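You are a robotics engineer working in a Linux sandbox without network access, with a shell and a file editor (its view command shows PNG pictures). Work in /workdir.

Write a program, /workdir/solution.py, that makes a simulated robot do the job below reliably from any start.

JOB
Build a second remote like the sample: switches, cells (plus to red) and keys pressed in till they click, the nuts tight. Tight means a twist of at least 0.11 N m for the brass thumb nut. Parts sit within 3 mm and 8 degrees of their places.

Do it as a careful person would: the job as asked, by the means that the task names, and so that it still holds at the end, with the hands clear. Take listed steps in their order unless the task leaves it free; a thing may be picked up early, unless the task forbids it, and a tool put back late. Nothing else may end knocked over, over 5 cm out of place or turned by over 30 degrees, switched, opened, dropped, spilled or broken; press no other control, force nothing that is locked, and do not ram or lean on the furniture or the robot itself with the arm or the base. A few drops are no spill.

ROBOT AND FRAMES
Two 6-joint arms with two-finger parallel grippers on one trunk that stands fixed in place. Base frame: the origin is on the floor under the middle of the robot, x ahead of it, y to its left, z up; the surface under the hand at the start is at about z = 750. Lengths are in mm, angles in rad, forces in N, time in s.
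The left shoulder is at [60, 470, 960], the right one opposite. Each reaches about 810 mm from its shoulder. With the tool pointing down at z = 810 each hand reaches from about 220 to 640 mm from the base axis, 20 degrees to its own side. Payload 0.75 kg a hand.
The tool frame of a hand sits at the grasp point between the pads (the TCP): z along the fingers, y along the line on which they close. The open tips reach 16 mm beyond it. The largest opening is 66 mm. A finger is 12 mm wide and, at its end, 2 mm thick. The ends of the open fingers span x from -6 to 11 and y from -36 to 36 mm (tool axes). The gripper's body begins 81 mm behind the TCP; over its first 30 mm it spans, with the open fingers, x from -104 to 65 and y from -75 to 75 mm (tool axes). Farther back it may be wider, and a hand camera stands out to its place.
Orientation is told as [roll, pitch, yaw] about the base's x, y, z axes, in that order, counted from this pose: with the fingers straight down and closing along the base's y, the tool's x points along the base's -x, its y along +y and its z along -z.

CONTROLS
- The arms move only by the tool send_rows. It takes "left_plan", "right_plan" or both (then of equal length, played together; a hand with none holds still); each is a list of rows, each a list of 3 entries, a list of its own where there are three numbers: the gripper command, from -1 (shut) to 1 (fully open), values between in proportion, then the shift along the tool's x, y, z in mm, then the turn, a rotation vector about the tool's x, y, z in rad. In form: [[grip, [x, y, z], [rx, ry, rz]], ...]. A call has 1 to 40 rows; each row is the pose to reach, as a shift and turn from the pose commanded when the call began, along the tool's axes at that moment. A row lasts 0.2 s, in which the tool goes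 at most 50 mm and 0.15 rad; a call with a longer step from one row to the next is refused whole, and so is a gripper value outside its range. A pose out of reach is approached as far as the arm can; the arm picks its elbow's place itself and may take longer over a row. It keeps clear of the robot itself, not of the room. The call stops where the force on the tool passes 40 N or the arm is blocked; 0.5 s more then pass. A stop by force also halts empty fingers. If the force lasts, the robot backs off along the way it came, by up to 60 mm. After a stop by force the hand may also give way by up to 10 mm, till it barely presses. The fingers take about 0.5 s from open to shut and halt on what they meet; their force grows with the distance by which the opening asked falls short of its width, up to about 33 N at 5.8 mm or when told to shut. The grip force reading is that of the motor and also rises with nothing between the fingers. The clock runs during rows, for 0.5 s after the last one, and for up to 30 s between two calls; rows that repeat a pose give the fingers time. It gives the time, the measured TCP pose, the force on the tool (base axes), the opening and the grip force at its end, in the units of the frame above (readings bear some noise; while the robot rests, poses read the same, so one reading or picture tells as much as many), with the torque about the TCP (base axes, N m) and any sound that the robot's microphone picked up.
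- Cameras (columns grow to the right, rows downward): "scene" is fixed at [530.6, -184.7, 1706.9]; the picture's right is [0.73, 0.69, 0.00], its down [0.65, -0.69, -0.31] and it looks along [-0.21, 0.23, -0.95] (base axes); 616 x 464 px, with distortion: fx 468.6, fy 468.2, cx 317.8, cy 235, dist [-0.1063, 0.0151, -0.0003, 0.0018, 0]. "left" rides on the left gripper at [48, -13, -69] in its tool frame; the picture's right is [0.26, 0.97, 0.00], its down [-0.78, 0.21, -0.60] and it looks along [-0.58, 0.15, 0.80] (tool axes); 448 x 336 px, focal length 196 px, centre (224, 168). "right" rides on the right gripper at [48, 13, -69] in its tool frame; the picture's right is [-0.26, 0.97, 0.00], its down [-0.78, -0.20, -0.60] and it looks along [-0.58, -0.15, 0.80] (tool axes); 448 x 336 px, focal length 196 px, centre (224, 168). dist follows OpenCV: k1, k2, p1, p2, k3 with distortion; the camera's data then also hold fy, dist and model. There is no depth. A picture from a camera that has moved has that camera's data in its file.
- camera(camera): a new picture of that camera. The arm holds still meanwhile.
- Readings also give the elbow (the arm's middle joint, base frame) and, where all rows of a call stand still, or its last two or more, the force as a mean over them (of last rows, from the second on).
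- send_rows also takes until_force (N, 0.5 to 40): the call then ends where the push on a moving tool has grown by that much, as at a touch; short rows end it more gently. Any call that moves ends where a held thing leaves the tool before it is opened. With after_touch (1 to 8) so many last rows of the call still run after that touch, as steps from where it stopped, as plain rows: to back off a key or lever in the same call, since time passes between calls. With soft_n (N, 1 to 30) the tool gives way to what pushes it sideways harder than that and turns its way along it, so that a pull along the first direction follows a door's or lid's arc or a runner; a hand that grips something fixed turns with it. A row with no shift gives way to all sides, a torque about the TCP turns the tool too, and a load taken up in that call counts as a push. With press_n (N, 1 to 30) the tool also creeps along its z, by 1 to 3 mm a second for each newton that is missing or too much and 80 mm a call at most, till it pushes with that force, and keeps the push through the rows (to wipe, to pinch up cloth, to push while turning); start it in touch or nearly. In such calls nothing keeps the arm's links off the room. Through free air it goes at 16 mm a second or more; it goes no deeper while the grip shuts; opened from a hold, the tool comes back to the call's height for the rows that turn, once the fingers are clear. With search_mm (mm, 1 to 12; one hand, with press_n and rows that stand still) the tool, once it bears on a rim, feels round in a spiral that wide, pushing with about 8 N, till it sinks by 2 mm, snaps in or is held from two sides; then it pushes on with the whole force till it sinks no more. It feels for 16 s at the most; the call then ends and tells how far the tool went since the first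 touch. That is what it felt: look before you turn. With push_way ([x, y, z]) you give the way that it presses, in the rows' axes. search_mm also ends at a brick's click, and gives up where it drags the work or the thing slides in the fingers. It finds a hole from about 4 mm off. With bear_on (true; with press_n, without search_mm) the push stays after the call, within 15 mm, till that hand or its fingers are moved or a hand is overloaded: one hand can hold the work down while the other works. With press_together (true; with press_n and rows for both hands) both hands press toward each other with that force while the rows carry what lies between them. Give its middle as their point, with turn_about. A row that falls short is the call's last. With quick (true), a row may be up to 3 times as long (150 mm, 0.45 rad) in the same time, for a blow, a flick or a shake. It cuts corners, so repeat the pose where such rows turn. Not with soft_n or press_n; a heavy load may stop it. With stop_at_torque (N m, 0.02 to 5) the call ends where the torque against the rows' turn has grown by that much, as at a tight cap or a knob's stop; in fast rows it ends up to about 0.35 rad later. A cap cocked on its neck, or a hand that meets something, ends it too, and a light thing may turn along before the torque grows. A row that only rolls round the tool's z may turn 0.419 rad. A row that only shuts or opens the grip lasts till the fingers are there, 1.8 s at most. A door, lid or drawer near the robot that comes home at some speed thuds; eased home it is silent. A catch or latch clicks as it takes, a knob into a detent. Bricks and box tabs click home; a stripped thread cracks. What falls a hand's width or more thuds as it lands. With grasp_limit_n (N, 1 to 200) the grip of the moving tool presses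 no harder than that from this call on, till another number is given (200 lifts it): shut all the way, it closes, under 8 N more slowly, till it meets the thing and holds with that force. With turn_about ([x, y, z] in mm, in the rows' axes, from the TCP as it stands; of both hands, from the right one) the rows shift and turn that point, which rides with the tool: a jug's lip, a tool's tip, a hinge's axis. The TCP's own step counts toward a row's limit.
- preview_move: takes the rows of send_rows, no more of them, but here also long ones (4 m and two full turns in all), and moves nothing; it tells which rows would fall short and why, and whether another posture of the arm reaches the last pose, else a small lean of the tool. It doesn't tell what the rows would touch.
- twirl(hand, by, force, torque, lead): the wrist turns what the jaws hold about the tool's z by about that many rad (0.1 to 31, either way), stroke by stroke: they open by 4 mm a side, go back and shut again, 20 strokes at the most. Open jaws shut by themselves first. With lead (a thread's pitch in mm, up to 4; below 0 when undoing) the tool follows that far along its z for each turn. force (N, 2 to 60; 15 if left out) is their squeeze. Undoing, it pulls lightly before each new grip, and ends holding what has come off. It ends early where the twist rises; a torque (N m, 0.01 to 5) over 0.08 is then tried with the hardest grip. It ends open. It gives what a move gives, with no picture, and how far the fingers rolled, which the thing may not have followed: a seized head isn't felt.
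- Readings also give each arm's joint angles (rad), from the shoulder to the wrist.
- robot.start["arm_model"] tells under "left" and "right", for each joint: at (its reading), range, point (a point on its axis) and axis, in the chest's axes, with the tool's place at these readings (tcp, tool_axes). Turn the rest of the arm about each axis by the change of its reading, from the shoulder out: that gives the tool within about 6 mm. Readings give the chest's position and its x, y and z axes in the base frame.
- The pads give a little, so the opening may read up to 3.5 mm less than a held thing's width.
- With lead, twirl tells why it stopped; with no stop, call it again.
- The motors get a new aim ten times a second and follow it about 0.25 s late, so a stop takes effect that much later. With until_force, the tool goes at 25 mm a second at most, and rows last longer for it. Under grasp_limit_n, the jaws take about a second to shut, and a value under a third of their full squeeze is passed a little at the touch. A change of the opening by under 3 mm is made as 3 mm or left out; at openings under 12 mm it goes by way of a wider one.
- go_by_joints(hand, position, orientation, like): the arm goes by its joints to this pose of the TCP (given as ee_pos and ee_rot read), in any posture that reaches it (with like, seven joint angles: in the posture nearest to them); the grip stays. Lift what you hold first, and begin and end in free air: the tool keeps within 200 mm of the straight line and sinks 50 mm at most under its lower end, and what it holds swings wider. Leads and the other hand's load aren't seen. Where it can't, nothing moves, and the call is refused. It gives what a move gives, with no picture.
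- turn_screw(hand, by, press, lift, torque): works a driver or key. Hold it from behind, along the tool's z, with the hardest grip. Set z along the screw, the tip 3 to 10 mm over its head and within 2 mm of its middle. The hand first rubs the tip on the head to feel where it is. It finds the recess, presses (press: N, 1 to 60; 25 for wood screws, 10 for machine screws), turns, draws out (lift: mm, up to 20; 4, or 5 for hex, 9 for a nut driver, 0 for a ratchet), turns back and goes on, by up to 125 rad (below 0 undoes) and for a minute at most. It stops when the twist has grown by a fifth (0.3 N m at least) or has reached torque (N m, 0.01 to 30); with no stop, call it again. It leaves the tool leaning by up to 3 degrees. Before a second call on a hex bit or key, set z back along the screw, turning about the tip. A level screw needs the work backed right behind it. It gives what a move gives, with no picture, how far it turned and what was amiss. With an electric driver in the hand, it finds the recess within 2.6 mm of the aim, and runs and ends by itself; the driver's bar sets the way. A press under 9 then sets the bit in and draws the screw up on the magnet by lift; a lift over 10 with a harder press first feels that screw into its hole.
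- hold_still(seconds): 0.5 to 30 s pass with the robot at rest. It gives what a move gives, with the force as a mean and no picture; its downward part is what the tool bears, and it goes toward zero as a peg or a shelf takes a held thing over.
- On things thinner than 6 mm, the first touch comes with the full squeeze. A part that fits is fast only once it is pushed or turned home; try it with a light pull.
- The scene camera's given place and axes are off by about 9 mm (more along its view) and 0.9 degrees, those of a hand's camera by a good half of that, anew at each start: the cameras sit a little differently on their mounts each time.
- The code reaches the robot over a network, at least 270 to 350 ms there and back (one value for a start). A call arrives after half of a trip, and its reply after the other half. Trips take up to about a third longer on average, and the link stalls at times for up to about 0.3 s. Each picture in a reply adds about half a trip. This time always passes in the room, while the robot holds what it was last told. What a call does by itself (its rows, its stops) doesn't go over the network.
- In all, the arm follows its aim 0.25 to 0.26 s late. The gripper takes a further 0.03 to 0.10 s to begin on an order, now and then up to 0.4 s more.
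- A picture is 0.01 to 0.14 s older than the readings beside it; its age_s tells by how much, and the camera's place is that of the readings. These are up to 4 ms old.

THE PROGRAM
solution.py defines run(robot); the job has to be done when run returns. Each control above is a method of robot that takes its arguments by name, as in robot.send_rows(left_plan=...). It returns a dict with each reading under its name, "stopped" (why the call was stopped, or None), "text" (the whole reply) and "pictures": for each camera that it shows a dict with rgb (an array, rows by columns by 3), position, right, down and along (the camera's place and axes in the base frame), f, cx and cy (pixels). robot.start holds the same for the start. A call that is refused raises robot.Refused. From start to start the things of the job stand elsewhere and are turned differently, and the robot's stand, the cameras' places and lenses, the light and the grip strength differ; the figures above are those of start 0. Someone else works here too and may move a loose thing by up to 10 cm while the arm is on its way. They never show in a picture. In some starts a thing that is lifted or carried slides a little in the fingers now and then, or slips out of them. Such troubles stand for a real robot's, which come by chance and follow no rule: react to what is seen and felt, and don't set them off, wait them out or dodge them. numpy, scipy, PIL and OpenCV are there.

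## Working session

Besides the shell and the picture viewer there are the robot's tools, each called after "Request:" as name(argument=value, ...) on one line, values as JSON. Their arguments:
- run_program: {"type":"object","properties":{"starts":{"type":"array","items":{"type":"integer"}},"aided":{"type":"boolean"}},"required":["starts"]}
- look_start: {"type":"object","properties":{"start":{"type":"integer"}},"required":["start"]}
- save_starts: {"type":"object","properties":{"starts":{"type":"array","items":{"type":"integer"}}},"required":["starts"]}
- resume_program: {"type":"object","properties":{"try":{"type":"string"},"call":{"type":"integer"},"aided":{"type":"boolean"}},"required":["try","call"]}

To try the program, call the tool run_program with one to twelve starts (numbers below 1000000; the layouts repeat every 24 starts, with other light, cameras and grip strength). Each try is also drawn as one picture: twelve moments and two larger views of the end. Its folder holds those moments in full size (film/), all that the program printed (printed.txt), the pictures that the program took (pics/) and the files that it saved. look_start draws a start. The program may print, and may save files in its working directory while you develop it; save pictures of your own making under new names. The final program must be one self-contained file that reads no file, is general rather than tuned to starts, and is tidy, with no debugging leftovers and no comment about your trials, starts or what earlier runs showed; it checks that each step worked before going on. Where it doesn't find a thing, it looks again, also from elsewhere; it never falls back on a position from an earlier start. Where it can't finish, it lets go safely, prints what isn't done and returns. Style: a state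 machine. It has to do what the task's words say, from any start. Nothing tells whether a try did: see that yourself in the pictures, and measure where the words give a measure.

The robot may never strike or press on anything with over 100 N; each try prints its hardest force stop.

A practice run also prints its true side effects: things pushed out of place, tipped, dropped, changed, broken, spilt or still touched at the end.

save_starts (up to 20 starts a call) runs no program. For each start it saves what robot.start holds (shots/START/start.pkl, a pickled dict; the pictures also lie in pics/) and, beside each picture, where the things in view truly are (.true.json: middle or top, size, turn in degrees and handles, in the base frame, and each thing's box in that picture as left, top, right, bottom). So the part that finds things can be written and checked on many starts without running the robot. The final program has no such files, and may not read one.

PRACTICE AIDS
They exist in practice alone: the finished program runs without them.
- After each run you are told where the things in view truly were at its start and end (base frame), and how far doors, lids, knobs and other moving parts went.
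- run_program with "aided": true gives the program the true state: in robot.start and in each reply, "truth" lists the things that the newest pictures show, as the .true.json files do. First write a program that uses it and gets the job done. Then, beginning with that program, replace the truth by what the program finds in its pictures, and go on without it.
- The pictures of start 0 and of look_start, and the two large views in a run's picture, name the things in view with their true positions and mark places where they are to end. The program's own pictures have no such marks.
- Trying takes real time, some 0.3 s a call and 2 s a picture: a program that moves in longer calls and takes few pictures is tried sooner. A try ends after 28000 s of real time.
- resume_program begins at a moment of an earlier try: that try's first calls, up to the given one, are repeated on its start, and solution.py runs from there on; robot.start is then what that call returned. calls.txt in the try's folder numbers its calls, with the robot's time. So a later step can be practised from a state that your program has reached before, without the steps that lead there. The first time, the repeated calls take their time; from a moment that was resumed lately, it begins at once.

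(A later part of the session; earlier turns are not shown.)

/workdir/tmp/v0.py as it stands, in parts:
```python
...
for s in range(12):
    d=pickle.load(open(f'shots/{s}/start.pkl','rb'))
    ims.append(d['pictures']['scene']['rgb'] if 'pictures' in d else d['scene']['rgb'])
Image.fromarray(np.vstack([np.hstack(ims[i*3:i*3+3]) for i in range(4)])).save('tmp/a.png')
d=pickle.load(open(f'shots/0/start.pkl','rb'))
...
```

```bash
cd /workdir; cat > tmp/v1.py <<'E'
import json
for s in range(24):
    print('--',s)
    T={}
    for c in ['scene']:
        for t in json.load(open(f'shots/{s}/pics/000_{c}.true.json'))['things']:
            extra={k:v for k,v in t.items() if k not in('name','centre','size','yaw','tilt','foot_top_z','box')}
            if s<6: print(t['name'],t['centre'],t['yaw'],t['tilt'],t['foot_top_z'],extra)
            T.setdefault(t['name'],[]).append((int(t['centre'][0]),int(t['centre'][1]),int(t['centre'][2]),int(t['tilt'])))
    if s>=6:
        for k,v in T.items(): print(k,v)
E
python3 tmp/v1.py
```

```text
-- 0
clear key plate [434.0, -70.0, 770.0] -90.0 0 [768.0, 773.0] {}
key switch [286.0, 24.0, 764.0] 84.0 90 [759.0, 769.0] {}
key switch [255.0, 68.0, 755.0] 164.0 90 [750.0, 760.0] {}
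key switch [472.0, 275.0, 764.0] 28.0 90 [759.0, 769.0] {}
key switch [350.0, 320.0, 764.0] -63.0 90 [759.0, 769.0] {}
key switch [473.0, 160.0, 764.0] -38.0 90 [759.0, 769.0] {}
key switch [450.0, 343.0, 764.0] -15.0 90 [759.0, 769.0] {}
key switch [253.0, 259.0, 759.0] 174.0 0 [750.0, 768.0] {}
key switch [407.0, 272.0, 764.0] 160.0 90 [759.0, 769.0] {}
orange cell [439.0, -215.0, 766.0] -90.0 11 [758.0, 774.0] {}
orange cell [391.0, -215.0, 766.0] -90.0 11 [758.0, 774.0] {}
brass thumb nut [361.0, -282.0, 760.0] -1.0 90 [747.0, 772.0] {}
brass thumb nut [472.0, -267.0, 766.0] -160.0 0 [759.0, 773.0] {}
blue rocker key [279.0, -30.0, 768.0] 1.0 0 [759.0, 776.0] {}
red rocker key [279.0, -181.0, 768.0] -55.0 0 [759.0, 776.0] {}
green rocker key [291.0, -262.0, 768.0] 156.0 0 [759.0, 776.0] {}
-- 1
clear key plate [384.0, -120.0, 770.0] -90.0 0 [768.0, 773.0] {}
key switch [211.0, -32.0, 761.0] -180.0 89 [750.0, 771.0] {}
key switch [224.0, 231.0, 764.0] -172.0 90 [759.0, 769.0] {}
key switch [224.0, 341.0, 764.0] 146.0 90 [759.0, 769.0] {}
key switch [296.0, -43.0, 764.0] 30.0 90 [759.0, 769.0] {}
key switch [282.0, 266.0, 764.0] 139.0 90 [759.0, 769.0] {}
key switch [401.0, 234.0, 764.0] -95.0 90 [759.0, 769.0] {}
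key switch [248.0, 97.0, 764.0] -148.0 90 [759.0, 769.0] {}
key switch [245.0, 182.0, 764.0] -143.0 90 [759.0, 769.0] {}
orange cell [389.0, -265.0, 766.0] -90.0 11 [758.0, 774.0] {}
orange cell [341.0, -265.0, 766.0] -90.0 11 [758.0, 774.0] {}
brass thumb nut [221.0, -293.0, 766.0] 106.0 0 [759.0, 773.0] {}
brass thumb nut [289.0, -232.0, 766.0] -167.0 0 [759.0, 773.0] {}
blue rocker key [256.0, -112.0, 768.0] -145.0 0 [759.0, 776.0] {}
red rocker key [229.0, 48.0, 768.0] -48.0 0 [759.0, 776.0] {}
green rocker key [439.0, -285.0, 759.0] -176.0 0 [750.0, 767.0] {}
-- 2
clear key plate [434.0, -170.0, 770.0] -90.0 0 [768.0, 773.0] {}
key switch [505.0, 267.0, 755.0] 14.0 90 [750.0, 760.0] {}
key switch [477.0, 165.0, 764.0] -25.0 90 [759.0, 769.0] {}
key switch [496.0, -17.0, 759.0] 6.0 0 [750.0, 768.0] {}
key switch [290.0, 108.0, 764.0] -16.0 90 [759.0, 769.0] {}
key switch [277.0, 340.0, 764.0] -165.0 90 [759.0, 769.0] {}
key switch [287.0, 257.0, 764.0] -87.0 90 [759.0, 769.0] {}
key switch [416.0, 185.0, 764.0] 81.0 90 [759.0, 769.0] {}
key switch [273.0, 179.0, 764.0] 145.0 90 [759.0, 769.0] {}
orange cell [439.0, -315.0, 766.0] -90.0 11 [758.0, 774.0] {}
orange cell [391.0, -315.0, 766.0] -90.0 11 [758.0, 774.0] {}
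brass thumb nut [452.0, -366.0, 766.0] 81.0 0 [759.0, 773.0] {}
brass thumb nut [369.0, -233.0, 766.0] 32.0 0 [759.0, 773.0] {}
blue rocker key [368.0, -178.0, 768.0] 57.0 0 [759.0, 776.0] {}
red rocker key [486.0, 88.0, 766.0] -87.0 21 [748.0, 783.0] {}
green rocker key [385.0, -379.0, 765.0] -145.0 20 [748.0, 781.0] {}
-- 3
clear key plate [534.0, 30.0, 770.0] -90.0 0 [768.0, 773.0] {}
key switch [607.0, 227.0, 755.0] 171.0 90 [750.0, 760.0] {}
key switch [373.0, 164.0, 764.0] 154.0 90 [759.0, 769.0] {}
key switch [487.0, 377.0, 764.0] 113.0 90 [759.0, 769.0] {}
key switch [374.0, 281.0, 764.0] 179.0 90 [759.0, 769.0] {}
key switch [368.0, 464.0, 764.0] 178.0 90 [759.0, 769.0] {}
key switch [379.0, 370.0, 764.0] -159.0 90 [759.0, 769.0] {}
key switch [430.0, 377.0, 764.0] 175.0 90 [759.0, 769.0] {}
key switch [395.0, 509.0, 764.0] 173.0 90 [759.0, 769.0] {}
orange cell [539.0, -115.0, 766.0] -90.0 11 [758.0, 774.0] {}
orange cell [491.0, -115.0, 766.0] -90.0 11 [758.0, 774.0] {}
brass thumb nut [591.0, -160.0, 757.0] -125.0 0 [750.0, 764.0] {}
brass thumb nut [381.0, -76.0, 766.0] 85.0 0 [759.0, 773.0] {}
blue rocker key [399.0, 72.0, 768.0] 33.0 0 [759.0, 776.0] {}
red rocker key [451.0, 93.0, 768.0] -170.0 0 [759.0, 776.0] {}
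green rocker key [439.0, -89.0, 768.0] 71.0 0 [759.0, 776.0] {}
-- 4
clear key plate [484.0, -170.0, 770.0] -90.0 0 [768.0, 773.0] {}
key switch [356.0, 160.0, 764.0] 173.0 90 [759.0, 769.0] {}
key switch [545.0, 115.0, 755.0] 156.0 90 [750.0, 760.0] {}
key switch [406.0, 176.0, 764.0] -107.0 90 [759.0, 769.0] {}
key switch [494.0, 212.0, 764.0] 76.0 90 [759.0, 769.0] {}
key switch [347.0, -103.0, 764.0] -6.0 90 [759.0, 769.0] {}
key switch [342.0, 20.0, 764.0] 37.0 90 [759.0, 769.0] {}
key switch [355.0, 279.0, 764.0] 26.0 90 [759.0, 769.0] {}
key switch [330.0, 67.0, 764.0] -2.0 90 [759.0, 769.0] {}
orange cell [489.0, -315.0, 766.0] -90.0 11 [758.0, 774.0] {}
orange cell [441.0, -315.0, 766.0] -90.0 11 [758.0, 774.0] {}
brass thumb nut [325.0, -63.0, 766.0] 93.0 0 [759.0, 773.0] {}
brass thumb nut [379.0, -186.0, 766.0] -177.0 0 [759.0, 773.0] {}
blue rocker key [326.0, -330.0, 768.0] 159.0 0 [759.0, 776.0] {}
red rocker key [552.0, 69.0, 758.0] 13.0 90 [750.0, 766.0] {}
green rocker key [328.0, -246.0, 768.0] 124.0 0 [759.0, 776.0] {}
-- 5
clear key plate [434.0, -120.0, 770.0] -90.0 0 [768.0, 773.0] {}
key switch [420.0, 288.0, 764.0] 9.0 90 [759.0, 769.0] {}
key switch [477.0, 195.0, 764.0] 9.0 90 [759.0, 769.0] {}
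key switch [274.0, 339.0, 764.0] 95.0 90 [759.0, 769.0] {}
key switch [268.0, 63.0, 764.0] -179.0 90 [759.0, 769.0] {}
key switch [309.0, -24.0, 764.0] 107.0 90 [759.0, 769.0] {}
key switch [273.0, 228.0, 764.0] 152.0 90 [759.0, 769.0] {}
key switch [354.0, 275.0, 764.0] 168.0 90 [759.0, 769.0] {}
key switch [284.0, 178.0, 764.0] 134.0 90 [759.0, 769.0] {}
orange cell [439.0, -265.0, 766.0] -90.0 11 [758.0, 774.0] {}
orange cell [391.0, -265.0, 766.0] -90.0 11 [758.0, 774.0] {}
brass thumb nut [491.0, -65.0, 757.0] 39.0 0 [750.0, 764.0] {}
brass thumb nut [288.0, -276.0, 766.0] 151.0 0 [759.0, 773.0] {}
blue rocker key [329.0, -306.0, 768.0] -163.0 0 [759.0, 776.0] {}
red rocker key [279.0, -138.0, 768.0] -154.0 0 [759.0, 776.0] {}
green rocker key [282.0, -188.0, 768.0] -80.0 0 [759.0, 776.0] {}
-- 6
clear key plate [(384, -120, 770, 0)]
key switch [(439, 208, 758, 128), (452, 67, 755, 90), (444, 257, 755, 90), (241, 51, 764, 90), (243, 390, 764, 90), (443, 125, 755, 90), (245, 334, 764, 90), (238, 296, 764, 90)]
orange cell [(389, -265, 766, 11), (341, -265, 766, 11)]
brass thumb nut [(208, -50, 760, 90), (284, -60, 766, 0)]
blue rocker key [(272, -97, 768, 0)]
red rocker key [(277, 278, 768, 0)]
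green rocker key [(454, -63, 758, 90)]
-- 7
clear key plate [(434, 30, 770, 0)]
key switch [(478, 301, 764, 90), (473, 166, 764, 90), (334, 411, 764, 90), (375, 363, 764, 90), (274, 437, 764, 90), (284, 249, 764, 90), (282, 336, 764, 90), (328, 136, 764, 90)]
orange cell [(439, -115, 766, 11), (391, -115, 766, 11)]
brass thumb nut [(288, -88, 766, 0), (395, -184, 760, 90)]
blue rocker key [(318, -16, 768, 0)]
red rocker key [(271, 145, 768, 0)]
green rocker key [(325, -154, 768, 0)]
-- 8
clear key plate [(484, -120, 770, 0)]
key switch [(343, 101, 764, 90), (465, 304, 764, 90), (326, 164, 764, 90), (342, 16, 764, 90), (323, 322, 764, 90), (529, 221, 764, 90), (347, 220, 764, 90), (352, 253, 764, 90)]
orange cell [(489, -265, 766, 11), (441, -265, 766, 11)]
brass thumb nut [(393, -192, 766, 0), (425, -77, 766, 0)]
blue rocker key [(394, -252, 768, 0)]
red rocker key [(344, -59, 768, 0)]
green rocker key [(331, -178, 768, 0)]
-- 9
clear key plate [(384, -120, 770, 0)]
key switch [(432, 209, 763, 70), (241, 40, 764, 90), (373, -13, 764, 90), (228, 93, 764, 90), (228, 279, 764, 90), (229, 168, 764, 90), (367, 256, 764, 90), (424, 156, 764, 90)]
orange cell [(389, -265, 766, 11), (341, -265, 766, 11)]
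brass thumb nut [(280, -295, 766, 0), (325, -180, 766, 0)]
blue rocker key [(442, 27, 764, 16)]
red rocker key [(245, -64, 768, 0)]
green rocker key [(242, -188, 768, 0)]
-- 10
clear key plate [(534, -120, 770, 0)]
key switch [(370, 380, 764, 90), (492, 301, 764, 90), (577, 132, 764, 90), (409, 200, 764, 90), (374, 98, 764, 90), (351, 348, 755, 90), (370, 256, 764, 90), (433, 261, 764, 90)]
orange cell [(539, -265, 766, 11), (491, -265, 766, 11)]
brass thumb nut [(376, -247, 766, 0), (524, -334, 757, 0)]
blue rocker key [(420, -311, 768, 0)]
red rocker key [(436, -36, 768, 0)]
green rocker key [(374, 1, 768, 0)]
-- 11
clear key plate [(434, -120, 770, 0)]
key switch [(282, 202, 764, 90), (281, 376, 764, 90), (273, 273, 764, 90), (272, 315, 764, 90), (288, 57, 764, 90), (464, 146, 764, 90), (339, 257, 764, 90), (471, 318, 764, 90)]
orange cell [(439, -265, 766, 11), (391, -265, 766, 11)]
brass thumb nut [(371, -331, 757, 0), (285, -276, 766, 0)]
blue rocker key [(426, -334, 764, 16)]
red rocker key [(348, -236, 768, 0)]
green rocker key [(282, -130, 768, 0)]
-- 12
clear key plate [(484, -120, 770, 0)]
key switch [(516, 74, 764, 90), (319, 144, 764, 90), (454, 231, 764, 90), (325, 307, 764, 90), (522, 175, 764, 90), (416, 284, 764, 90), (325, 196, 764, 90), (523, 359, 764, 90)]
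orange cell [(489, -265, 766, 11), (441, -265, 766, 11)]
brass thumb nut [(478, -333, 760, 90), (358, -314, 766, 0)]
blue rocker key [(386, -132, 768, 0)]
red rocker key [(323, 30, 768, 0)]
green rocker key [(411, -170, 768, 0)]
-- 13
clear key plate [(434, -70, 770, 0)]
key switch [(483, 307, 763, 102), (276, 133, 764, 90), (428, 325, 764, 90), (276, 388, 764, 90), (291, 426, 764, 90), (491, 213, 760, 90), (300, 331, 764, 90), (498, 99, 755, 90)]
orange cell [(439, -215, 766, 11), (391, -215, 766, 11)]
brass thumb nut [(474, -282, 757, 0), (499, -20, 760, 90)]
blue rocker key [(315, -265, 768, 0)]
red rocker key [(499, 173, 758, 90)]
green rocker key [(336, -130, 768, 0)]
-- 14
clear key plate [(434, 30, 770, 0)]
key switch [(482, 384, 763, 72), (271, 500, 764, 90), (260, 269, 759, 52), (284, 357, 764, 90), (492, 298, 760, 103), (344, 392, 764, 90), (380, 458, 764, 90), (272, 449, 764, 90)]
orange cell [(439, -115, 766, 11), (391, -115, 766, 11)]
brass thumb nut [(444, -183, 757, 0), (276, -109, 766, 0)]
blue rocker key [(328, -39, 768, 0)]
red rocker key [(293, 118, 768, 0)]
green rocker key [(338, -126, 768, 0)]
-- 15
clear key plate [(434, -120, 770, 0)]
key switch [(260, 135, 758, 131), (279, 15, 764, 90), (343, 247, 764, 90), (465, 70, 764, 90), (377, -77, 764, 90), (285, 337, 764, 90), (475, 334, 764, 90), (286, 381, 764, 90)]
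orange cell [(439, -265, 766, 11), (391, -265, 766, 11)]
brass thumb nut [(289, -331, 757, 0), (290, -236, 766, 0)]
blue rocker key [(295, -128, 768, 0)]
red rocker key [(506, 179, 758, 90)]
green rocker key [(313, -288, 768, 0)]
-- 16
clear key plate [(484, -20, 770, 0)]
key switch [(385, 406, 764, 90), (326, 242, 764, 90), (524, 210, 764, 90), (338, 416, 764, 90), (324, 283, 764, 90), (347, 470, 764, 90), (512, 345, 764, 90), (507, 266, 764, 90)]
orange cell [(489, -165, 766, 11), (441, -165, 766, 11)]
brass thumb nut [(429, 81, 766, 0), (326, 10, 766, 0)]
blue rocker key [(407, -26, 768, 0)]
red rocker key [(381, 39, 768, 0)]
green rocker key [(523, -231, 759, 0)]
-- 17
clear key plate [(434, -170, 770, 0)]
key switch [(483, 261, 763, 98), (265, 187, 762, 102), (495, 3, 759, 107), (444, 170, 764, 90), (277, 219, 764, 90), (298, 302, 764, 90), (496, 299, 755, 90), (361, 209, 764, 90)]
orange cell [(439, -315, 766, 11), (391, -315, 766, 11)]
brass thumb nut [(476, -49, 766, 0), (363, -248, 766, 0)]
blue rocker key [(360, -343, 768, 0)]
red rocker key [(278, 57, 768, 0)]
green rocker key [(271, -167, 768, 0)]
-- 18
clear key plate [(484, -120, 770, 0)]
key switch [(331, 65, 764, 90), (544, 319, 759, 180), (330, 295, 764, 90), (518, 94, 764, 90), (447, 291, 764, 90), (400, 224, 764, 90), (340, 131, 764, 90), (320, 255, 764, 90)]
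orange cell [(489, -265, 766, 11), (441, -265, 766, 11)]
brass thumb nut [(336, -298, 766, 0), (322, -186, 766, 0)]
blue rocker key [(352, -133, 768, 0)]
red rocker key [(537, 29, 765, 22)]
green rocker key [(379, -227, 768, 0)]
-- 19
clear key plate [(434, -170, 770, 0)]
key switch [(288, -61, 764, 90), (487, 277, 761, 87), (294, 95, 764, 90), (450, 168, 764, 90), (278, 191, 764, 90), (346, 176, 764, 90), (287, 7, 764, 90), (272, 330, 764, 90)]
orange cell [(439, -315, 766, 11), (391, -315, 766, 11)]
brass thumb nut [(262, -375, 760, 90), (375, -382, 757, 0)]
blue rocker key [(373, -196, 768, 0)]
red rocker key [(275, -285, 768, 0)]
green rocker key [(271, -175, 768, 0)]
-- 20
clear key plate [(384, 30, 770, 0)]
key switch [(449, 163, 755, 90), (413, 283, 764, 90), (350, 418, 764, 90), (213, 521, 761, 86), (444, 237, 759, 170), (442, 327, 760, 105), (255, 253, 764, 90), (446, 439, 755, 90)]
orange cell [(389, -115, 766, 11), (341, -115, 766, 11)]
brass thumb nut [(226, -148, 766, 0), (301, -181, 760, 90)]
blue rocker key [(451, -104, 758, 90)]
red rocker key [(270, 18, 768, 0)]
green rocker key [(318, -39, 768, 0)]
-- 21
clear key plate [(434, -70, 770, 0)]
key switch [(265, 383, 763, 65), (328, 284, 764, 90), (379, 317, 764, 90), (279, 134, 764, 90), (433, 303, 764, 90), (413, 341, 764, 90), (464, 51, 764, 90), (262, 235, 761, 68)]
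orange cell [(439, -215, 766, 11), (391, -215, 766, 11)]
brass thumb nut [(499, -21, 760, 90), (312, -249, 766, 0)]
blue rocker key [(486, 136, 765, 23)]
red rocker key [(314, 12, 768, 0)]
green rocker key [(290, -111, 768, 0)]
-- 22
clear key plate [(484, -170, 770, 0)]
key switch [(350, 145, 764, 90), (333, -23, 764, 90), (327, 100, 764, 90), (555, 206, 755, 90), (454, 219, 764, 90), (331, 52, 764, 90), (303, 250, 759, 0), (522, 277, 764, 90)]
orange cell [(489, -315, 766, 11), (441, -315, 766, 11)]
brass thumb nut [(526, -389, 760, 90), (483, -382, 757, 0)]
blue rocker key [(322, -248, 768, 0)]
red rocker key [(372, -280, 768, 0)]
green rocker key [(391, -215, 768, 0)]
-- 23
clear key plate [(484, -20, 770, 0)]
key switch [(542, 189, 760, 76), (338, 218, 764, 90), (398, 363, 764, 90), (482, 395, 764, 90), (528, 303, 764, 90), (436, 331, 764, 90), (327, 372, 764, 90), (341, 140, 764, 90)]
orange cell [(489, -165, 766, 11), (441, -165, 766, 11)]
brass thumb nut [(540, 1, 757, 0), (358, -231, 760, 90)]
blue rocker key [(346, -31, 768, 0)]
red rocker key [(533, 140, 767, 25)]
green rocker key [(346, -90, 768, 0)]
```

```bash
cd /workdir; cat > tmp/cam.py <<'E'
import numpy as np,cv2
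def project(p,P):
    P=np.atleast_2d(np.asarray(P,float))-p['position']
    x=P@p['right'];y=P@p['down'];z=P@p['along']
    x=x/z;y=y/z
    if 'dist' in p:
        k1,k2,p1,p2,k3=p['dist'];r=x*x+y*y;g=1+k1*r+k2*r*r+k3*r**3
        x,y=x*g+2*p1*x*y+p2*(r+2*x*x),y*g+p1*(r+2*y*y)+2*p2*x*y
    return np.c_[p['f']*x+p['cx'],p.get('fy',p['f'])*y+p['cy']]
def ortho(p,x0,x1,y0,y1,z,s=1.):
    xs=np.arange(x1,x0,-1/s);ys=np.arange(y1,y0,-1/s)
    X,Y=np.meshgrid(xs,ys,indexing='ij')
    uv=project(p,np.c_[X.ravel(),Y.ravel(),np.full(X.size,z)]).reshape(X.shape+(2,)).astype(np.float32)
    return cv2.remap(p['rgb'],uv[...,0]-.5,uv[...,1]-.5,cv2.INTER_CUBIC)
E
cat > tmp/v2.py <<'E'
import pickle,sys
sys.path.insert(0,'tmp')
from cam import *
from PIL import Image
ims=[]
for s in [0,4,8,9]:
    d=pickle.load(open(f'shots/{s}/start.pkl','rb'))
    im=ortho(d['pictures']['scene'],200,600,-420,620,765,1.5)
    for y in range(-400,601,100):
        cv2.putText(im,str(y),(int((620-y)*1.5),12),0,.4,(255,255,0)); cv2.line(im,(int((620-y)*1.5),0),(int((620-y)*1.5),20),(255,255,0))
    for x in range(200,601,100):
        cv2.putText(im,str(x),(0,int((600-x)*1.5)),0,.4,(255,255,0)); cv2.line(im,(0,int((600-x)*1.5)),(20,int((600-x)*1.5)),(255,255,0))
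    ims.append(im)
Image.fromarray(np.vstack(ims[:3])).save('tmp/a.png')
E
python3 tmp/v2.py
```

```text
(no output)
```

View /workdir/tmp/a.png

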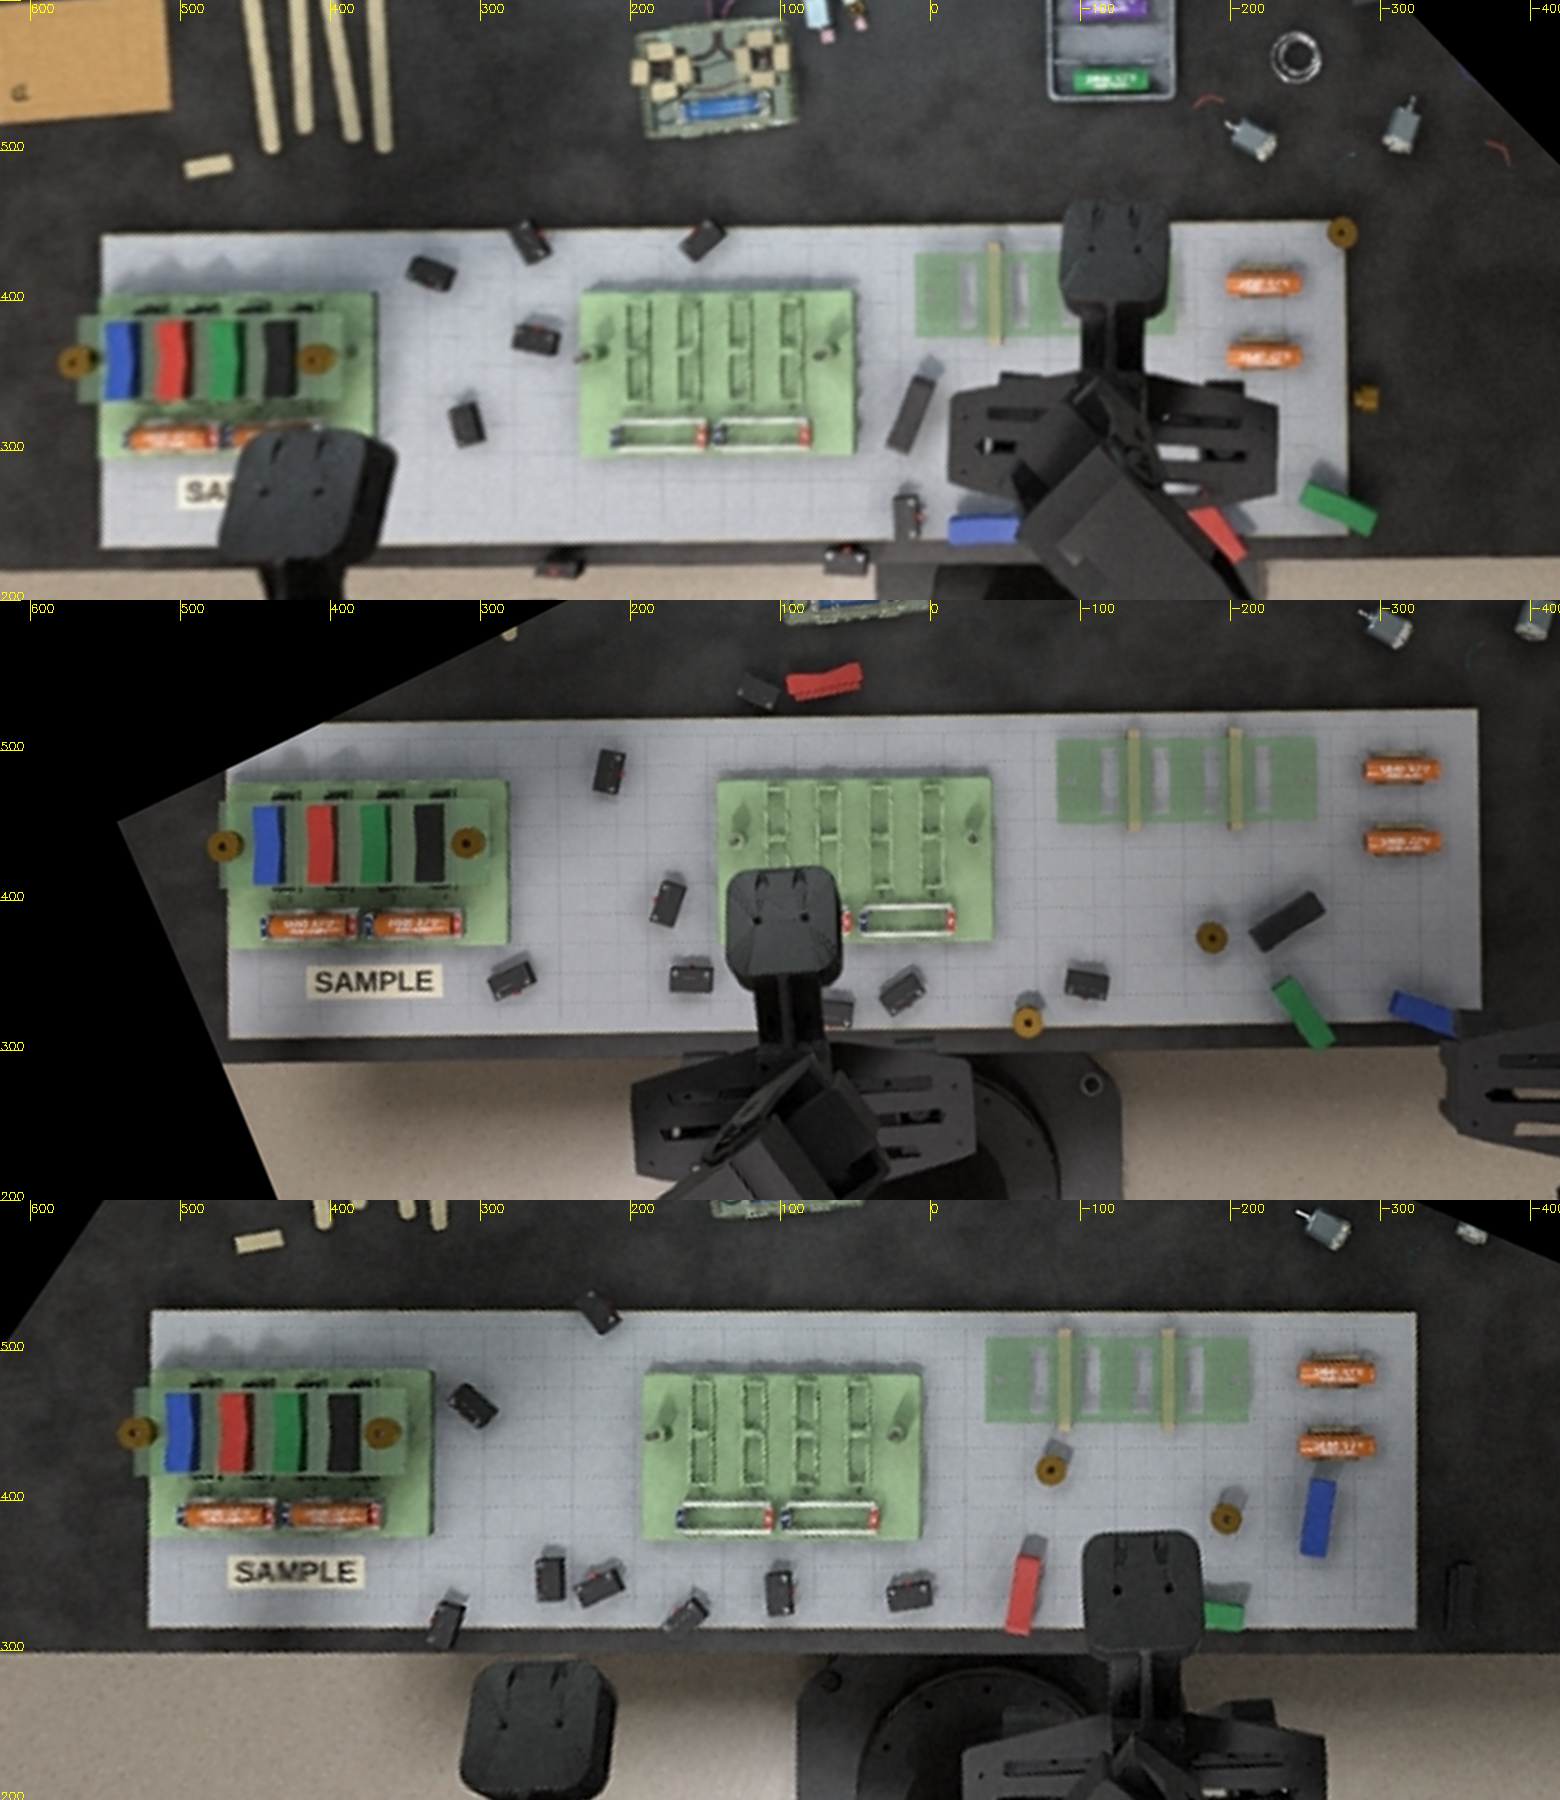

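```bash
cd /workdir; cat > lib0.py <<'E'
import numpy as np, pickle
from scipy.spatial.transform import Rotation as Rot
R0=np.diag([-1.,1.,-1.])
def rpy2R(r): return Rot.from_euler('xyz',r).as_matrix()@R0
def R2rpy(R): return Rot.from_matrix(R@R0.T).as_euler('xyz')
LOG=[]
def keep(tag,r):
    LOG.append((tag,r)); return r
def dump(): pickle.dump(LOG,open('log.pkl','wb'))
def show(tag,r,h):
    print(tag,r['t'],r['stopped'],r[h+'_ee_pos'],r[h+'_ee_rot'],r[h+'_ft_force'],r[h+'_grip_width'],r[h+'_joint angles'],list(r.get('pictures',{}).keys()))
def look_pose(h,target,dist,az,el):
    """camera looks at target from azimuth az (dir of view), el= angle from vertical"""
    s=1 if h=='left' else -1
    c=np.array([48,-13*s,-69.]);al=np.array([-.58,.15*s,.8]);ri=np.array([.26*s,.97,0]);al/=np.linalg.norm(al);ri-=al*(ri@al);ri/=np.linalg.norm(ri);dn=np.cross(al,ri)
    A=np.array([np.cos(az)*np.sin(el),np.sin(az)*np.sin(el),-np.cos(el)])
    RI=np.array([-np.sin(az),np.cos(az),0]);DN=np.cross(A,RI)
    R=np.c_[RI,DN,A]@np.c_[ri,dn,al].T
    return np.array(target)-A*dist-R@c,R
E
cat lib0.py > solution.py; cat >> solution.py <<'E'
def run(robot):
    keep('start',robot.start)
    def go(h,p,R,tag):
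        try:
            r=robot.go_by_joints(hand=h,position=list(map(float,p)),orientation=list(map(float,R2rpy(R))))
        except robot.Refused as e:
            print(tag,'refused',e);return
        print(tag,np.round(p,1),np.round(R2rpy(R),3));show(tag,r,h)
        if len(LOG)<2: print(r['text'])
        r=keep(tag,robot.camera(camera=h))
        if len(LOG)<3: print(r['text'])
    # start 8
    go('right',[350,-350,950],R0,'park')
    for i,(t,d,az,el) in enumerate([([430,430,790],160,0,.1),([430,430,790],150,0,.7),([430,430,790],150,0,1.0),([430,430,790],150,-1.5,.8),([430,430,790],150,1.3,.8),([430,430,790],150,-2.5,.9),
        ([430,100,770],150,0,.1),([430,100,770],130,0,.7),([430,100,770],130,-1.5,.7),([345,235,765],125,0,.2),([345,235,765],125,0,.7),([345,235,765],125,-1.5,.7),([345,235,765],125,1.5,.7)]):
        p,R=look_pose('left',t,d,az,el);go('left',p,R,f'L{i}')
    go('left',[350,350,950],R0,'park')
    for i,(t,d,az,el) in enumerate([([484,-120,770],140,0,.1),([484,-120,770],130,0,.7),([484,-120,770],130,1.5,.8),([465,-265,766],125,0,.1),([465,-265,766],125,0,.7),([465,-265,766],125,1.4,.7),([465,-265,766],125,-1.4,.7),([394,-230,766],125,0,.7),([394,-230,766],125,1.4,.9),([344,-59,766],125,1.4,.9)]):
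        p,R=look_pose('right',t,d,az,el);go('right',p,R,f'R{i}')
    keep('scene',robot.camera(camera='scene'))
    dump()
E
```

```text
(no output)
```

Request:
run_program(starts=[8], aided=true)

```text
start 8: the program ran to its end; ended at 71 s after 50 calls; force stops 0; side effects: rm switch0 on the floor; rm switch4 on the floor; rm switch6 on the floor; rm switch7 on the floor; rm green on the floor; rm bridge is still touched; picture: runs/004_start8/film.png
truly, at the start (base frame, mm): clear key plate middle [484.0, -120.0, 770.0], turned -90.0 degrees; key switch middle [343.0, 101.0, 764.0], turned 90.0 degrees; key switch middle [465.0, 304.0, 764.0], turned -35.0 degrees; key switch middle [326.0, 164.0, 764.0], turned 97.0 degrees; key switch middle [342.0, 16.0, 764.0], turned 11.0 degrees; key switch middle [323.0, 322.0, 764.0], turned 174.0 degrees; key switch middle [529.0, 221.0, 764.0], turned 7.0 degrees; key switch middle [347.0, 220.0, 764.0], turned -155.0 degrees; key switch middle [352.0, 253.0, 764.0], turned -83.0 degrees; orange cell middle [489.0, -265.0, 766.0], turned -90.0 degrees; orange cell middle [441.0, -265.0, 766.0], turned -90.0 degrees; brass thumb nut middle [393.0, -192.0, 766.0], turned -123.0 degrees; brass thumb nut middle [425.0, -77.0, 766.0], turned 70.0 degrees; blue rocker key middle [394.0, -252.0, 768.0], turned 81.0 degrees; red rocker key middle [344.0, -59.0, 768.0], turned 81.0 degrees; green rocker key middle [331.0, -178.0, 768.0], turned -5.0 degrees
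truly, at the end (base frame, mm): clear key plate middle [295.0, -42.0, 764.0], turned -61.0 degrees; key switch middle [465.0, 303.0, 764.0], turned -35.0 degrees; key switch middle [343.0, 16.0, 764.0], turned -176.0 degrees; key switch middle [529.0, 221.0, 764.0], turned 7.0 degrees; key switch middle [230.0, 166.0, 5.0], turned -157.0 degrees; orange cell middle [494.0, -285.0, 768.0], turned -64.0 degrees; orange cell middle [441.0, -265.0, 766.0], turned -89.0 degrees; brass thumb nut middle [306.0, -225.0, 760.0], turned 89.0 degrees; brass thumb nut middle [409.0, -81.0, 769.0], turned 105.0 degrees; blue rocker key middle [394.0, -309.0, 768.0], turned 62.0 degrees; red rocker key middle [345.0, -38.0, 768.0], turned 42.0 degrees; black rocker key middle [338.0, -348.0, 758.0], turned -102.0 degrees; sample remote middle [451.0, 414.0, 783.0], turned -96.0 degrees; remote project board middle [424.0, 100.0, 759.0], turned -90.0 degrees; remote case middle [374.0, 227.0, 781.0], turned -123.0 degrees; lithium cell middle [626.0, -165.0, 761.0], turned -89.0 degrees
332.1, 238.1, 789.4] [-0.107, 0.458, -0.292] [3.7, -3.0, -2.6] 66.0 [0.579, 0.592, 0.0, 1.745, 0.243, 1.227, 0.182] []
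L10 [318.1 235.6 794.6] [ 0.019 -0.054 -0.259]
L10 35.2 None [320.2, 237.4, 790.6] [0.026, -0.039, -0.251] [5.3, -1.5, 6.8] 65.8 [0.752, 0.339, 0.0, 2.122, -0.065, 0.663, 0.553] []
L11 [343.7 261.9 794.6] [ 0.019 -0.054 -1.759]
L11 38.1 None [339.9, 263.2, 792.3] [0.011, -0.047, -1.751] [-3.5, 2.8, 2.3] 65.8 [0.614, 0.328, 0.0, 2.133, 0.063, 0.653, -1.187] []
L12 [342.5 208.2 794.6] [ 0.019 -0.054  1.241]
L12 42.1 None [339.1, 209.1, 792.9] [0.028, -0.052, 1.23] [-4.9, 2.8, 4.2] 65.8 [0.77, 0.438, 0.0, 1.927, -0.047, 0.824, 2.033] []
park [350 350 950] [0. 0. 0.]
park 44.9 None [351.3, 348.6, 941.3] [0.012, 0.021, 0.0] [5.1, -1.9, 0.4] 66.0 [0.396, -0.044, 0.0, 2.032, -0.003, 1.18, 0.398] []
R0 refused it found no way there; nothing moved
R1 [ 453.8 -120.6  803.4] [-0.019 -0.054  0.259]
R1 47.8 None [449.5, -125.7, 797.8] [-0.024, -0.033, 0.254] [-3.7, -3.2, 1.1] 66.0 [0.738, 0.763, 0.0, 1.288, -0.042, 1.075, 0.503] []
R2 [ 482.2 -153.3  800.2] [-0.045 -0.151  1.762]
R2 50.6 None [477.6, -153.6, 788.4] [-0.021, -0.141, 1.758] [1.5, 2.1, 8.1] 65.5 [0.602, 0.756, 0.0, 1.344, 0.147, 0.97, -1.232] []
R3 [ 459.5 -265.6  805.6] [0.149 0.524 0.3  ]
R3 53.2 None [456.0, -266.1, 800.4] [0.147, 0.53, 0.307] [-6.9, -2.3, 0.6] 66.0 [0.391, 0.894, 0.0, 1.129, 0.19, 1.637, 0.086] []
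R4 [ 438.1 -265.6  795.6] [-0.019 -0.054  0.259]
R4 55.7 None [431.8, -269.7, 777.4] [-0.026, -0.005, 0.258] [4.1, 2.5, -2.1] 66.0 [0.506, 0.546, 0.0, 1.792, -0.037, 0.805, 0.272] []
R5 [ 461.  -291.6  795.6] [-0.019 -0.054  1.659]
R5 58.5 None [452.2, -295.7, 784.5] [0.016, -0.038, 1.65] [-7.7, -4.2, 2.1] 65.3 [0.398, 0.546, 0.0, 1.759, 0.056, 0.84, -1.288] []
R6 [ 459.9 -238.6  795.6] [-0.019 -0.054 -1.141]
R6 62.3 None [456.7, -242.1, 791.2] [-0.03, -0.05, -1.136] [-3.8, -2.6, 1.4] 66.0 [0.543, 0.623, 0.0, 1.585, -0.058, 0.97, 1.712] []
R7 [ 367.1 -230.6  795.6] [-0.019 -0.054  0.259]
R7 64.8 None [363.1, -235.5, 781.2] [-0.035, -0.014, 0.255] [4.3, 2.9, -2.2] 66.0 [0.679, 0.449, 0.0, 1.963, -0.056, 0.731, 0.464] []
R8 [ 389.1 -261.9  789.6] [-0.071 -0.247  1.667]
R8 67.8 None [384.0, -260.3, 781.3] [-0.042, -0.241, 1.649] [2.1, 3.7, 4.3] 66.0 [0.468, 0.408, 0.0, 2.072, 0.389, 0.565, -1.497] []
R9 [339.1 -90.9 789.6] [-0.071 -0.247  1.667]
R9 69.9 None [337.2, -96.1, 784.7] [-0.057, -0.237, 1.663] [-3.4, -3.7, -0.2] 66.0 [0.88, 0.545, 0.0, 1.789, 0.218, 0.609, -0.944] []
```

```bash
cd /workdir; ls runs/004_start8 runs/004_start8/pics runs/004_start8/film; head -60 runs/004_start8/printed.txt; cat runs/004_start8/calls.txt | head -20
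```

```text
runs/004_start8:
calls.txt
film
film.png
log.pkl
pics
printed.txt
solution.py

runs/004_start8/film:
00_0s.png
01_7s.png
02_12s.png
03_28s.png
04_33s.png
05_38s.png
06_45s.png
07_51s.png
08_56s.png
09_68s.png
10_71s.png
11_71s.png

runs/004_start8/pics:
000_left.json
000_left.png
000_right.json
000_right.png
000_scene.json
000_scene.png
002_right.json
002_right.png
004_left.json
004_left.png
007_left.json
007_left.png
009_left.json
009_left.png
012_left.json
012_left.png
014_left.json
014_left.png
017_left.json
017_left.png
019_left.json
019_left.png
022_left.json
022_left.png
024_left.json
024_left.png
027_left.json
027_left.png
029_left.json
029_left.png
032_left.json
032_left.png
034_left.json
034_left.png
037_left.json
037_left.png
040_right.json
040_right.png
043_right.json
043_right.png
045_right.json
045_right.png
048_right.json
048_right.png
050_right.json
050_right.png
053_right.json
053_right.png
055_right.json
055_right.png
058_right.json
058_right.png
060_right.json
060_right.png
061_scene.json
061_scene.png
park [ 350 -350  950] [0. 0. 0.]
park 1.7 None [349.4, -349.1, 940.9] [-0.016, 0.03, 0.0] [4.0, 1.7, 0.5] 66.0 [0.398, -0.045, 0.0, 2.033, -0.003, 1.187, 0.398] []
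t: 1.7
left_ee_pos: [272.7, 98.2, 1076.0]
left_ee_rot: [0.01, 0.007, -0.002]
left_ft_force: [0.1, -1.1, -0.4]
left_ft_torque: [-0.01, 0.0, 0.01]
left_grip_width: 66.0
left_grasp_force: 0.1
left_joint angles: [1.051, 0.257, 0.0, 1.18, 0.002, 1.719, 1.049]
left_elbow: [126.2, 354.1, 1235.0]
right_ee_pos: [349.4, -349.1, 940.9]
right_ee_rot: [-0.016, 0.03, 0.0]
right_ft_force: [4.0, 1.7, 0.5]
right_ft_torque: [-0.08, 0.1, 0.01]
right_grip_width: 66.0
right_grasp_force: 0.0
right_joint angles: [0.398, -0.045, 0.0, 2.033, -0.003, 1.187, 0.398]
right_elbow: [101.8, -452.2, 1262.0]
chest position: [-0.0, 0.1, 959.9]
chest axes: [[1.0, -0.0001, 0.0], [0.0001, 1.0, 0.0], [0.0, 0.0, 1.0]]
taken
L0 [421.  430.6 864.4] [-0.149  0.524 -0.3  ]
L0 4.4 None [421.7, 430.2, 863.9] [-0.145, 0.525, -0.299] [1.8, -0.6, 2.0] 66.0 [0.089, 0.548, 0.0, 1.548, 0.038, 1.59, -0.182] []
L1 [387.  430.6 838.7] [ 0.019 -0.054 -0.259]
L1 6.9 None [383.1, 431.3, 828.8] [0.012, -0.023, -0.258] [4.2, -0.6, -1.2] 66.0 [0.124, 0.182, 0.0, 2.194, -0.014, 0.745, -0.124] []
L2 [374.5 430.6 823.8] [ 0.099 -0.344 -0.275]
L2 9.1 None [371.7, 432.2, 815.6] [0.096, -0.311, -0.27] [4.8, -0.8, -2.2] 66.0 [0.159, 0.084, 0.0, 2.468, -0.223, 0.278, 0.108] []
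L3 [427.2 477.6 834.1] [ 0.045 -0.151 -1.762]
L3 12.2 None [422.3, 476.3, 830.1] [0.035, -0.152, -1.763] [-4.8, -1.5, 0.1] 66.0 [-0.103, 0.288, 0.0, 2.026, 0.208, 0.848, -2.002] []
L4 [416.7 384.2 834.1] [ 0.045 -0.151  1.038]
L4 16.3 None [412.6, 386.5, 830.1] [0.059, -0.148, 1.038] [-5.2, 1.9, 0.9] 66.0 [0.319, 0.297, 0.0, 2.014, -0.204, 0.869, 1.496] []
L5 [471.9 460.6 829.2] [ 0.071 -0.247 -2.767]
L5 21.1 None [467.2, 460.3, 824.4] [0.064, -0.26, -2.765] [-5.7, -0.5, -0.3] 66.0 [-0.047, 0.534, 0.0, 1.644, 0.155, 1.194, -2.878] []
L6 [422.  100.6 834.5] [-0.149  0.524 -0.3  ]
L6 25.1 None [421.8, 103.8, 827.1] [-0.14, 0.538, -0.298] [1.2, -1.5, 0.6] 66.0 [0.67, 1.138, 0.0, 0.55, 0.337, 1.897, 0.445] []
L7 [399.8 100.6 803.4] [ 0.019 -0.054 -0.259]
L7 27.7 None [399.9, 102.6, 791.3] [0.029, -0.033, -0.253] [6.0, -5.2, 3.6] 66.0 [0.841, 0.717, 0.0, 1.401, -0.051, 1.012, 0.614] []
L8 [428.4 130.1 803.4] [ 0.019 -0.054 -1.759]
L8 30.5 None [423.8, 132.9, 788.0] [-0.011, -0.035, -1.75] [3.8, -4.5, 0.3] 66.0 [0.733, 0.71, 0.0, 1.426, 0.042, 0.997, -1.042] []
L9 [335.5 235.6 803.9] [-0.117  0.428 -0.285]
L9 33.0 None [332.1, 238.1, 789.4] [-0.107, 0.458, -0.292] [3.7, -3.0, -2.6] 66.0 [0.579, 0.592, 0.0, 1.745, 0.243, 1.227, 0.182] []
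L10 [318.1 235.6 794.6] [ 0.019 -0.054 -0.259]
L10 35.2 None [320.2, 237.4, 790.6] [0.026, -0.039, -0.251] [5.3, -1.5, 6.8] 65.8 [0.752, 0.339, 0.0, 2.122, -0.065, 0.663, 0.553] []
L11 [343.7 261.9 794.6] [ 0.019 -0.054 -1.759]
L11 38.1 None [339.9, 263.2, 792.3] [0.011, -0.047, -1.751] [-3.5, 2.8, 2.3] 65.8 [0.614, 0.328, 0.0, 2.133, 0.063, 0.653, -1.187] []
L12 [342.5 208.2 794.6] [ 0.019 -0.054  1.241]
L12 42.1 None [339.1, 209.1, 792.9] [0.028, -0.052, 1.23] [-4.9, 2.8, 4.2] 65.8 [0.77, 0.438, 0.0, 1.927, -0.047, 0.824, 2.033] []
park [350 350 950] [0. 0. 0.]
park 44.9 None [351.3, 348.6, 941.3] [0.012, 0.021, 0.0] [5.1, -1.9, 0.4] 66.0 [0.396, -0.044, 0.0, 2.032, -0.003, 1.18, 0.398] []
R0 refused it found no way there; nothing moved
R1 [ 453.8 -120.6  803.4] [-0.019 -0.054  0.259]
R1 47.8 None [449.5, -125.7, 797.8] [-0.024, -0.033, 0.254] [-3.7, -3.2, 1.1] 66.0 [0.738, 0.763, 0.0, 1.288, -0.042, 1.075, 0.503] []
R2 [ 482.2 -153.3  800.2] [-0.045 -0.151  1.762]
R2 50.6 None [477.6, -153.6, 788.4] [-0.021, -0.141, 1.758] [1.5, 2.1, 8.1] 65.5 [0.602, 0.756, 0.0, 1.344, 0.147, 0.97, -1.232] []
R3 [ 459.5 -265.6  805.6] [0.149 0.524 0.3  ]
R3 53.2 None [456.0, -266.1, 800.4] [0.147, 0.53, 0.307] [-6.9, -2.3, 0.6] 66.0 [0.391, 0.894, 0.0, 1.129, 0.19, 1.637, 0.086] []
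R4 [ 438.1 -265.6  795.6] [-0.019 -0.054  0.259]
R4 55.7 None [431.8, -269.7, 777.4] [-0.026, -0.005, 0.258] [4.1, 2.5, -2.1] 66.0 [0.506, 0.546, 0.0, 1.792, -0.037, 0.805, 0.272] []
R5 [ 461.  -291.6  795.6] [-0.019 -0.054  1.659]
1 1.7 s go_by_joints
2 2.1 s camera
3 4.4 s go_by_joints
4 4.7 s camera
5 6.9 s go_by_joints
6 7.3 s camera
7 9.1 s go_by_joints
8 9.4 s camera
9 12.2 s go_by_joints
10 12.5 s camera
11 16.3 s go_by_joints
12 16.7 s camera
13 21.1 s go_by_joints
14 21.5 s camera
15 25.1 s go_by_joints
16 25.5 s camera
17 27.7 s go_by_joints
18 28.1 s camera
19 30.5 s go_by_joints
20 30.9 s camera
```

View /workdir/runs/004_start8/film.png

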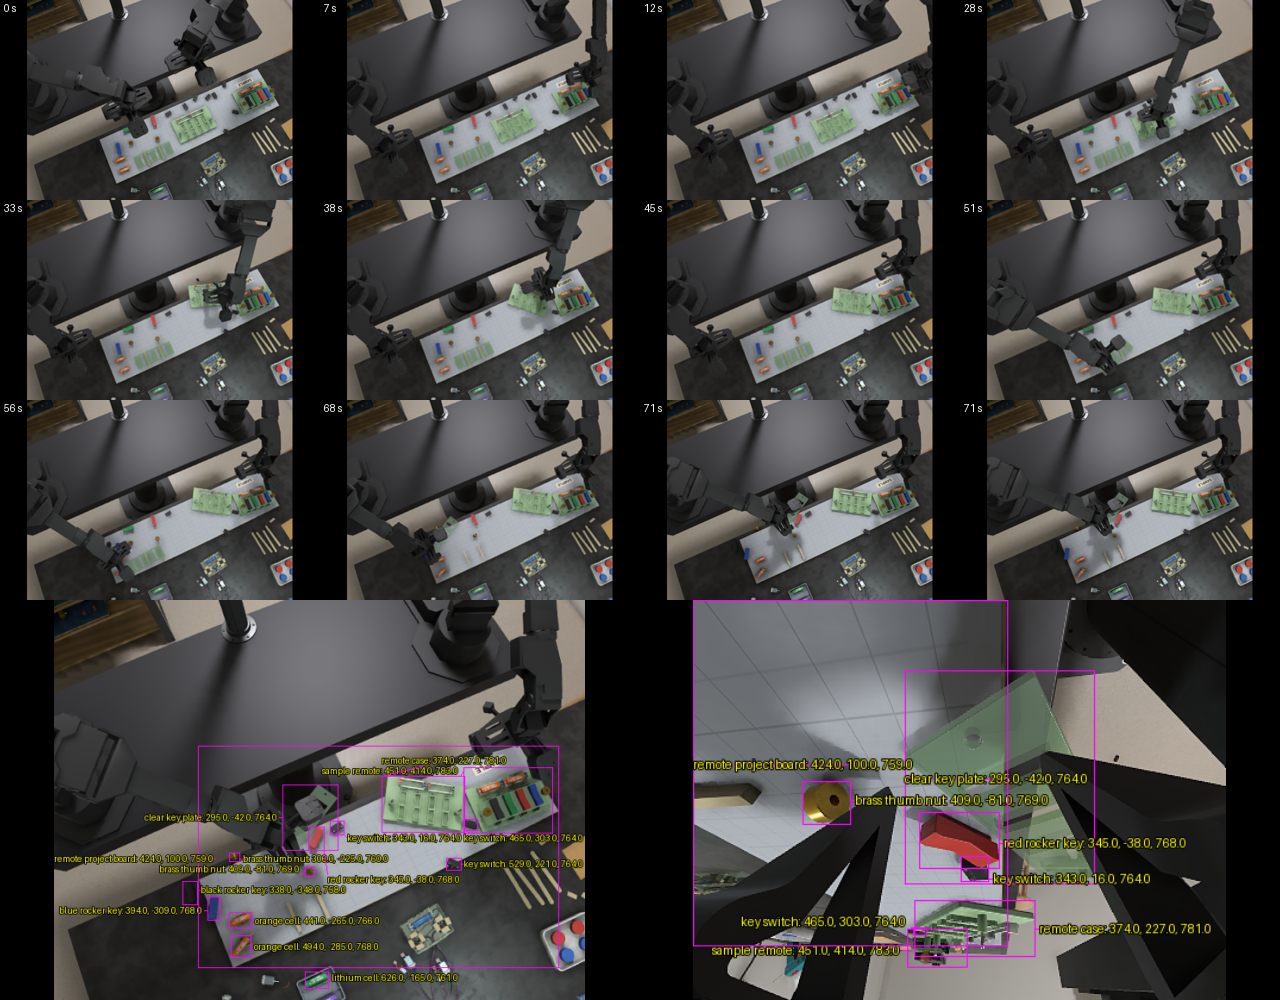

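```bash
cd /workdir; cat > tmp/mos.py <<'E'
import sys,pickle,numpy as np,cv2
from PIL import Image
def mosaic(ims,cols,out,scale=1,labels=None):
    o=[]
    for i,im in enumerate(ims):
        im=np.ascontiguousarray(im)
        if im.ndim==2: im=np.dstack([im]*3)
        if scale!=1: im=cv2.resize(im,None,fx=scale,fy=scale,interpolation=cv2.INTER_CUBIC)
        else: im=im.copy()
        if labels: cv2.putText(im,str(labels[i]),(4,16),0,.55,(255,255,0),1)
        o.append(im)
    H=max(i.shape[0] for i in o);W=max(i.shape[1] for i in o)
    o=[np.pad(i,((0,H-i.shape[0]),(0,W-i.shape[1]),(0,0))) for i in o]
    while len(o)%cols:o.append(np.zeros_like(o[0]))
    Image.fromarray(np.vstack([np.hstack(o[i:i+cols]) for i in range(0,len(o),cols)])).save(out)
if __name__=='__main__':
    run=sys.argv[1];tags=sys.argv[4:]
    L=pickle.load(open(run+'/log.pkl','rb'))
    ims=[];lab=[]
    for t,r in L:
        if t in tags:
            for c,p in r['pictures'].items(): ims.append(p['rgb']);lab.append(t)
    mosaic(ims,int(sys.argv[2]),'tmp/a.png',float(sys.argv[3]),lab)
E
python3 tmp/mos.py runs/004_start8 2 2 L0 L1 L2 L3 L4 L5
```

```text
(no output)
```

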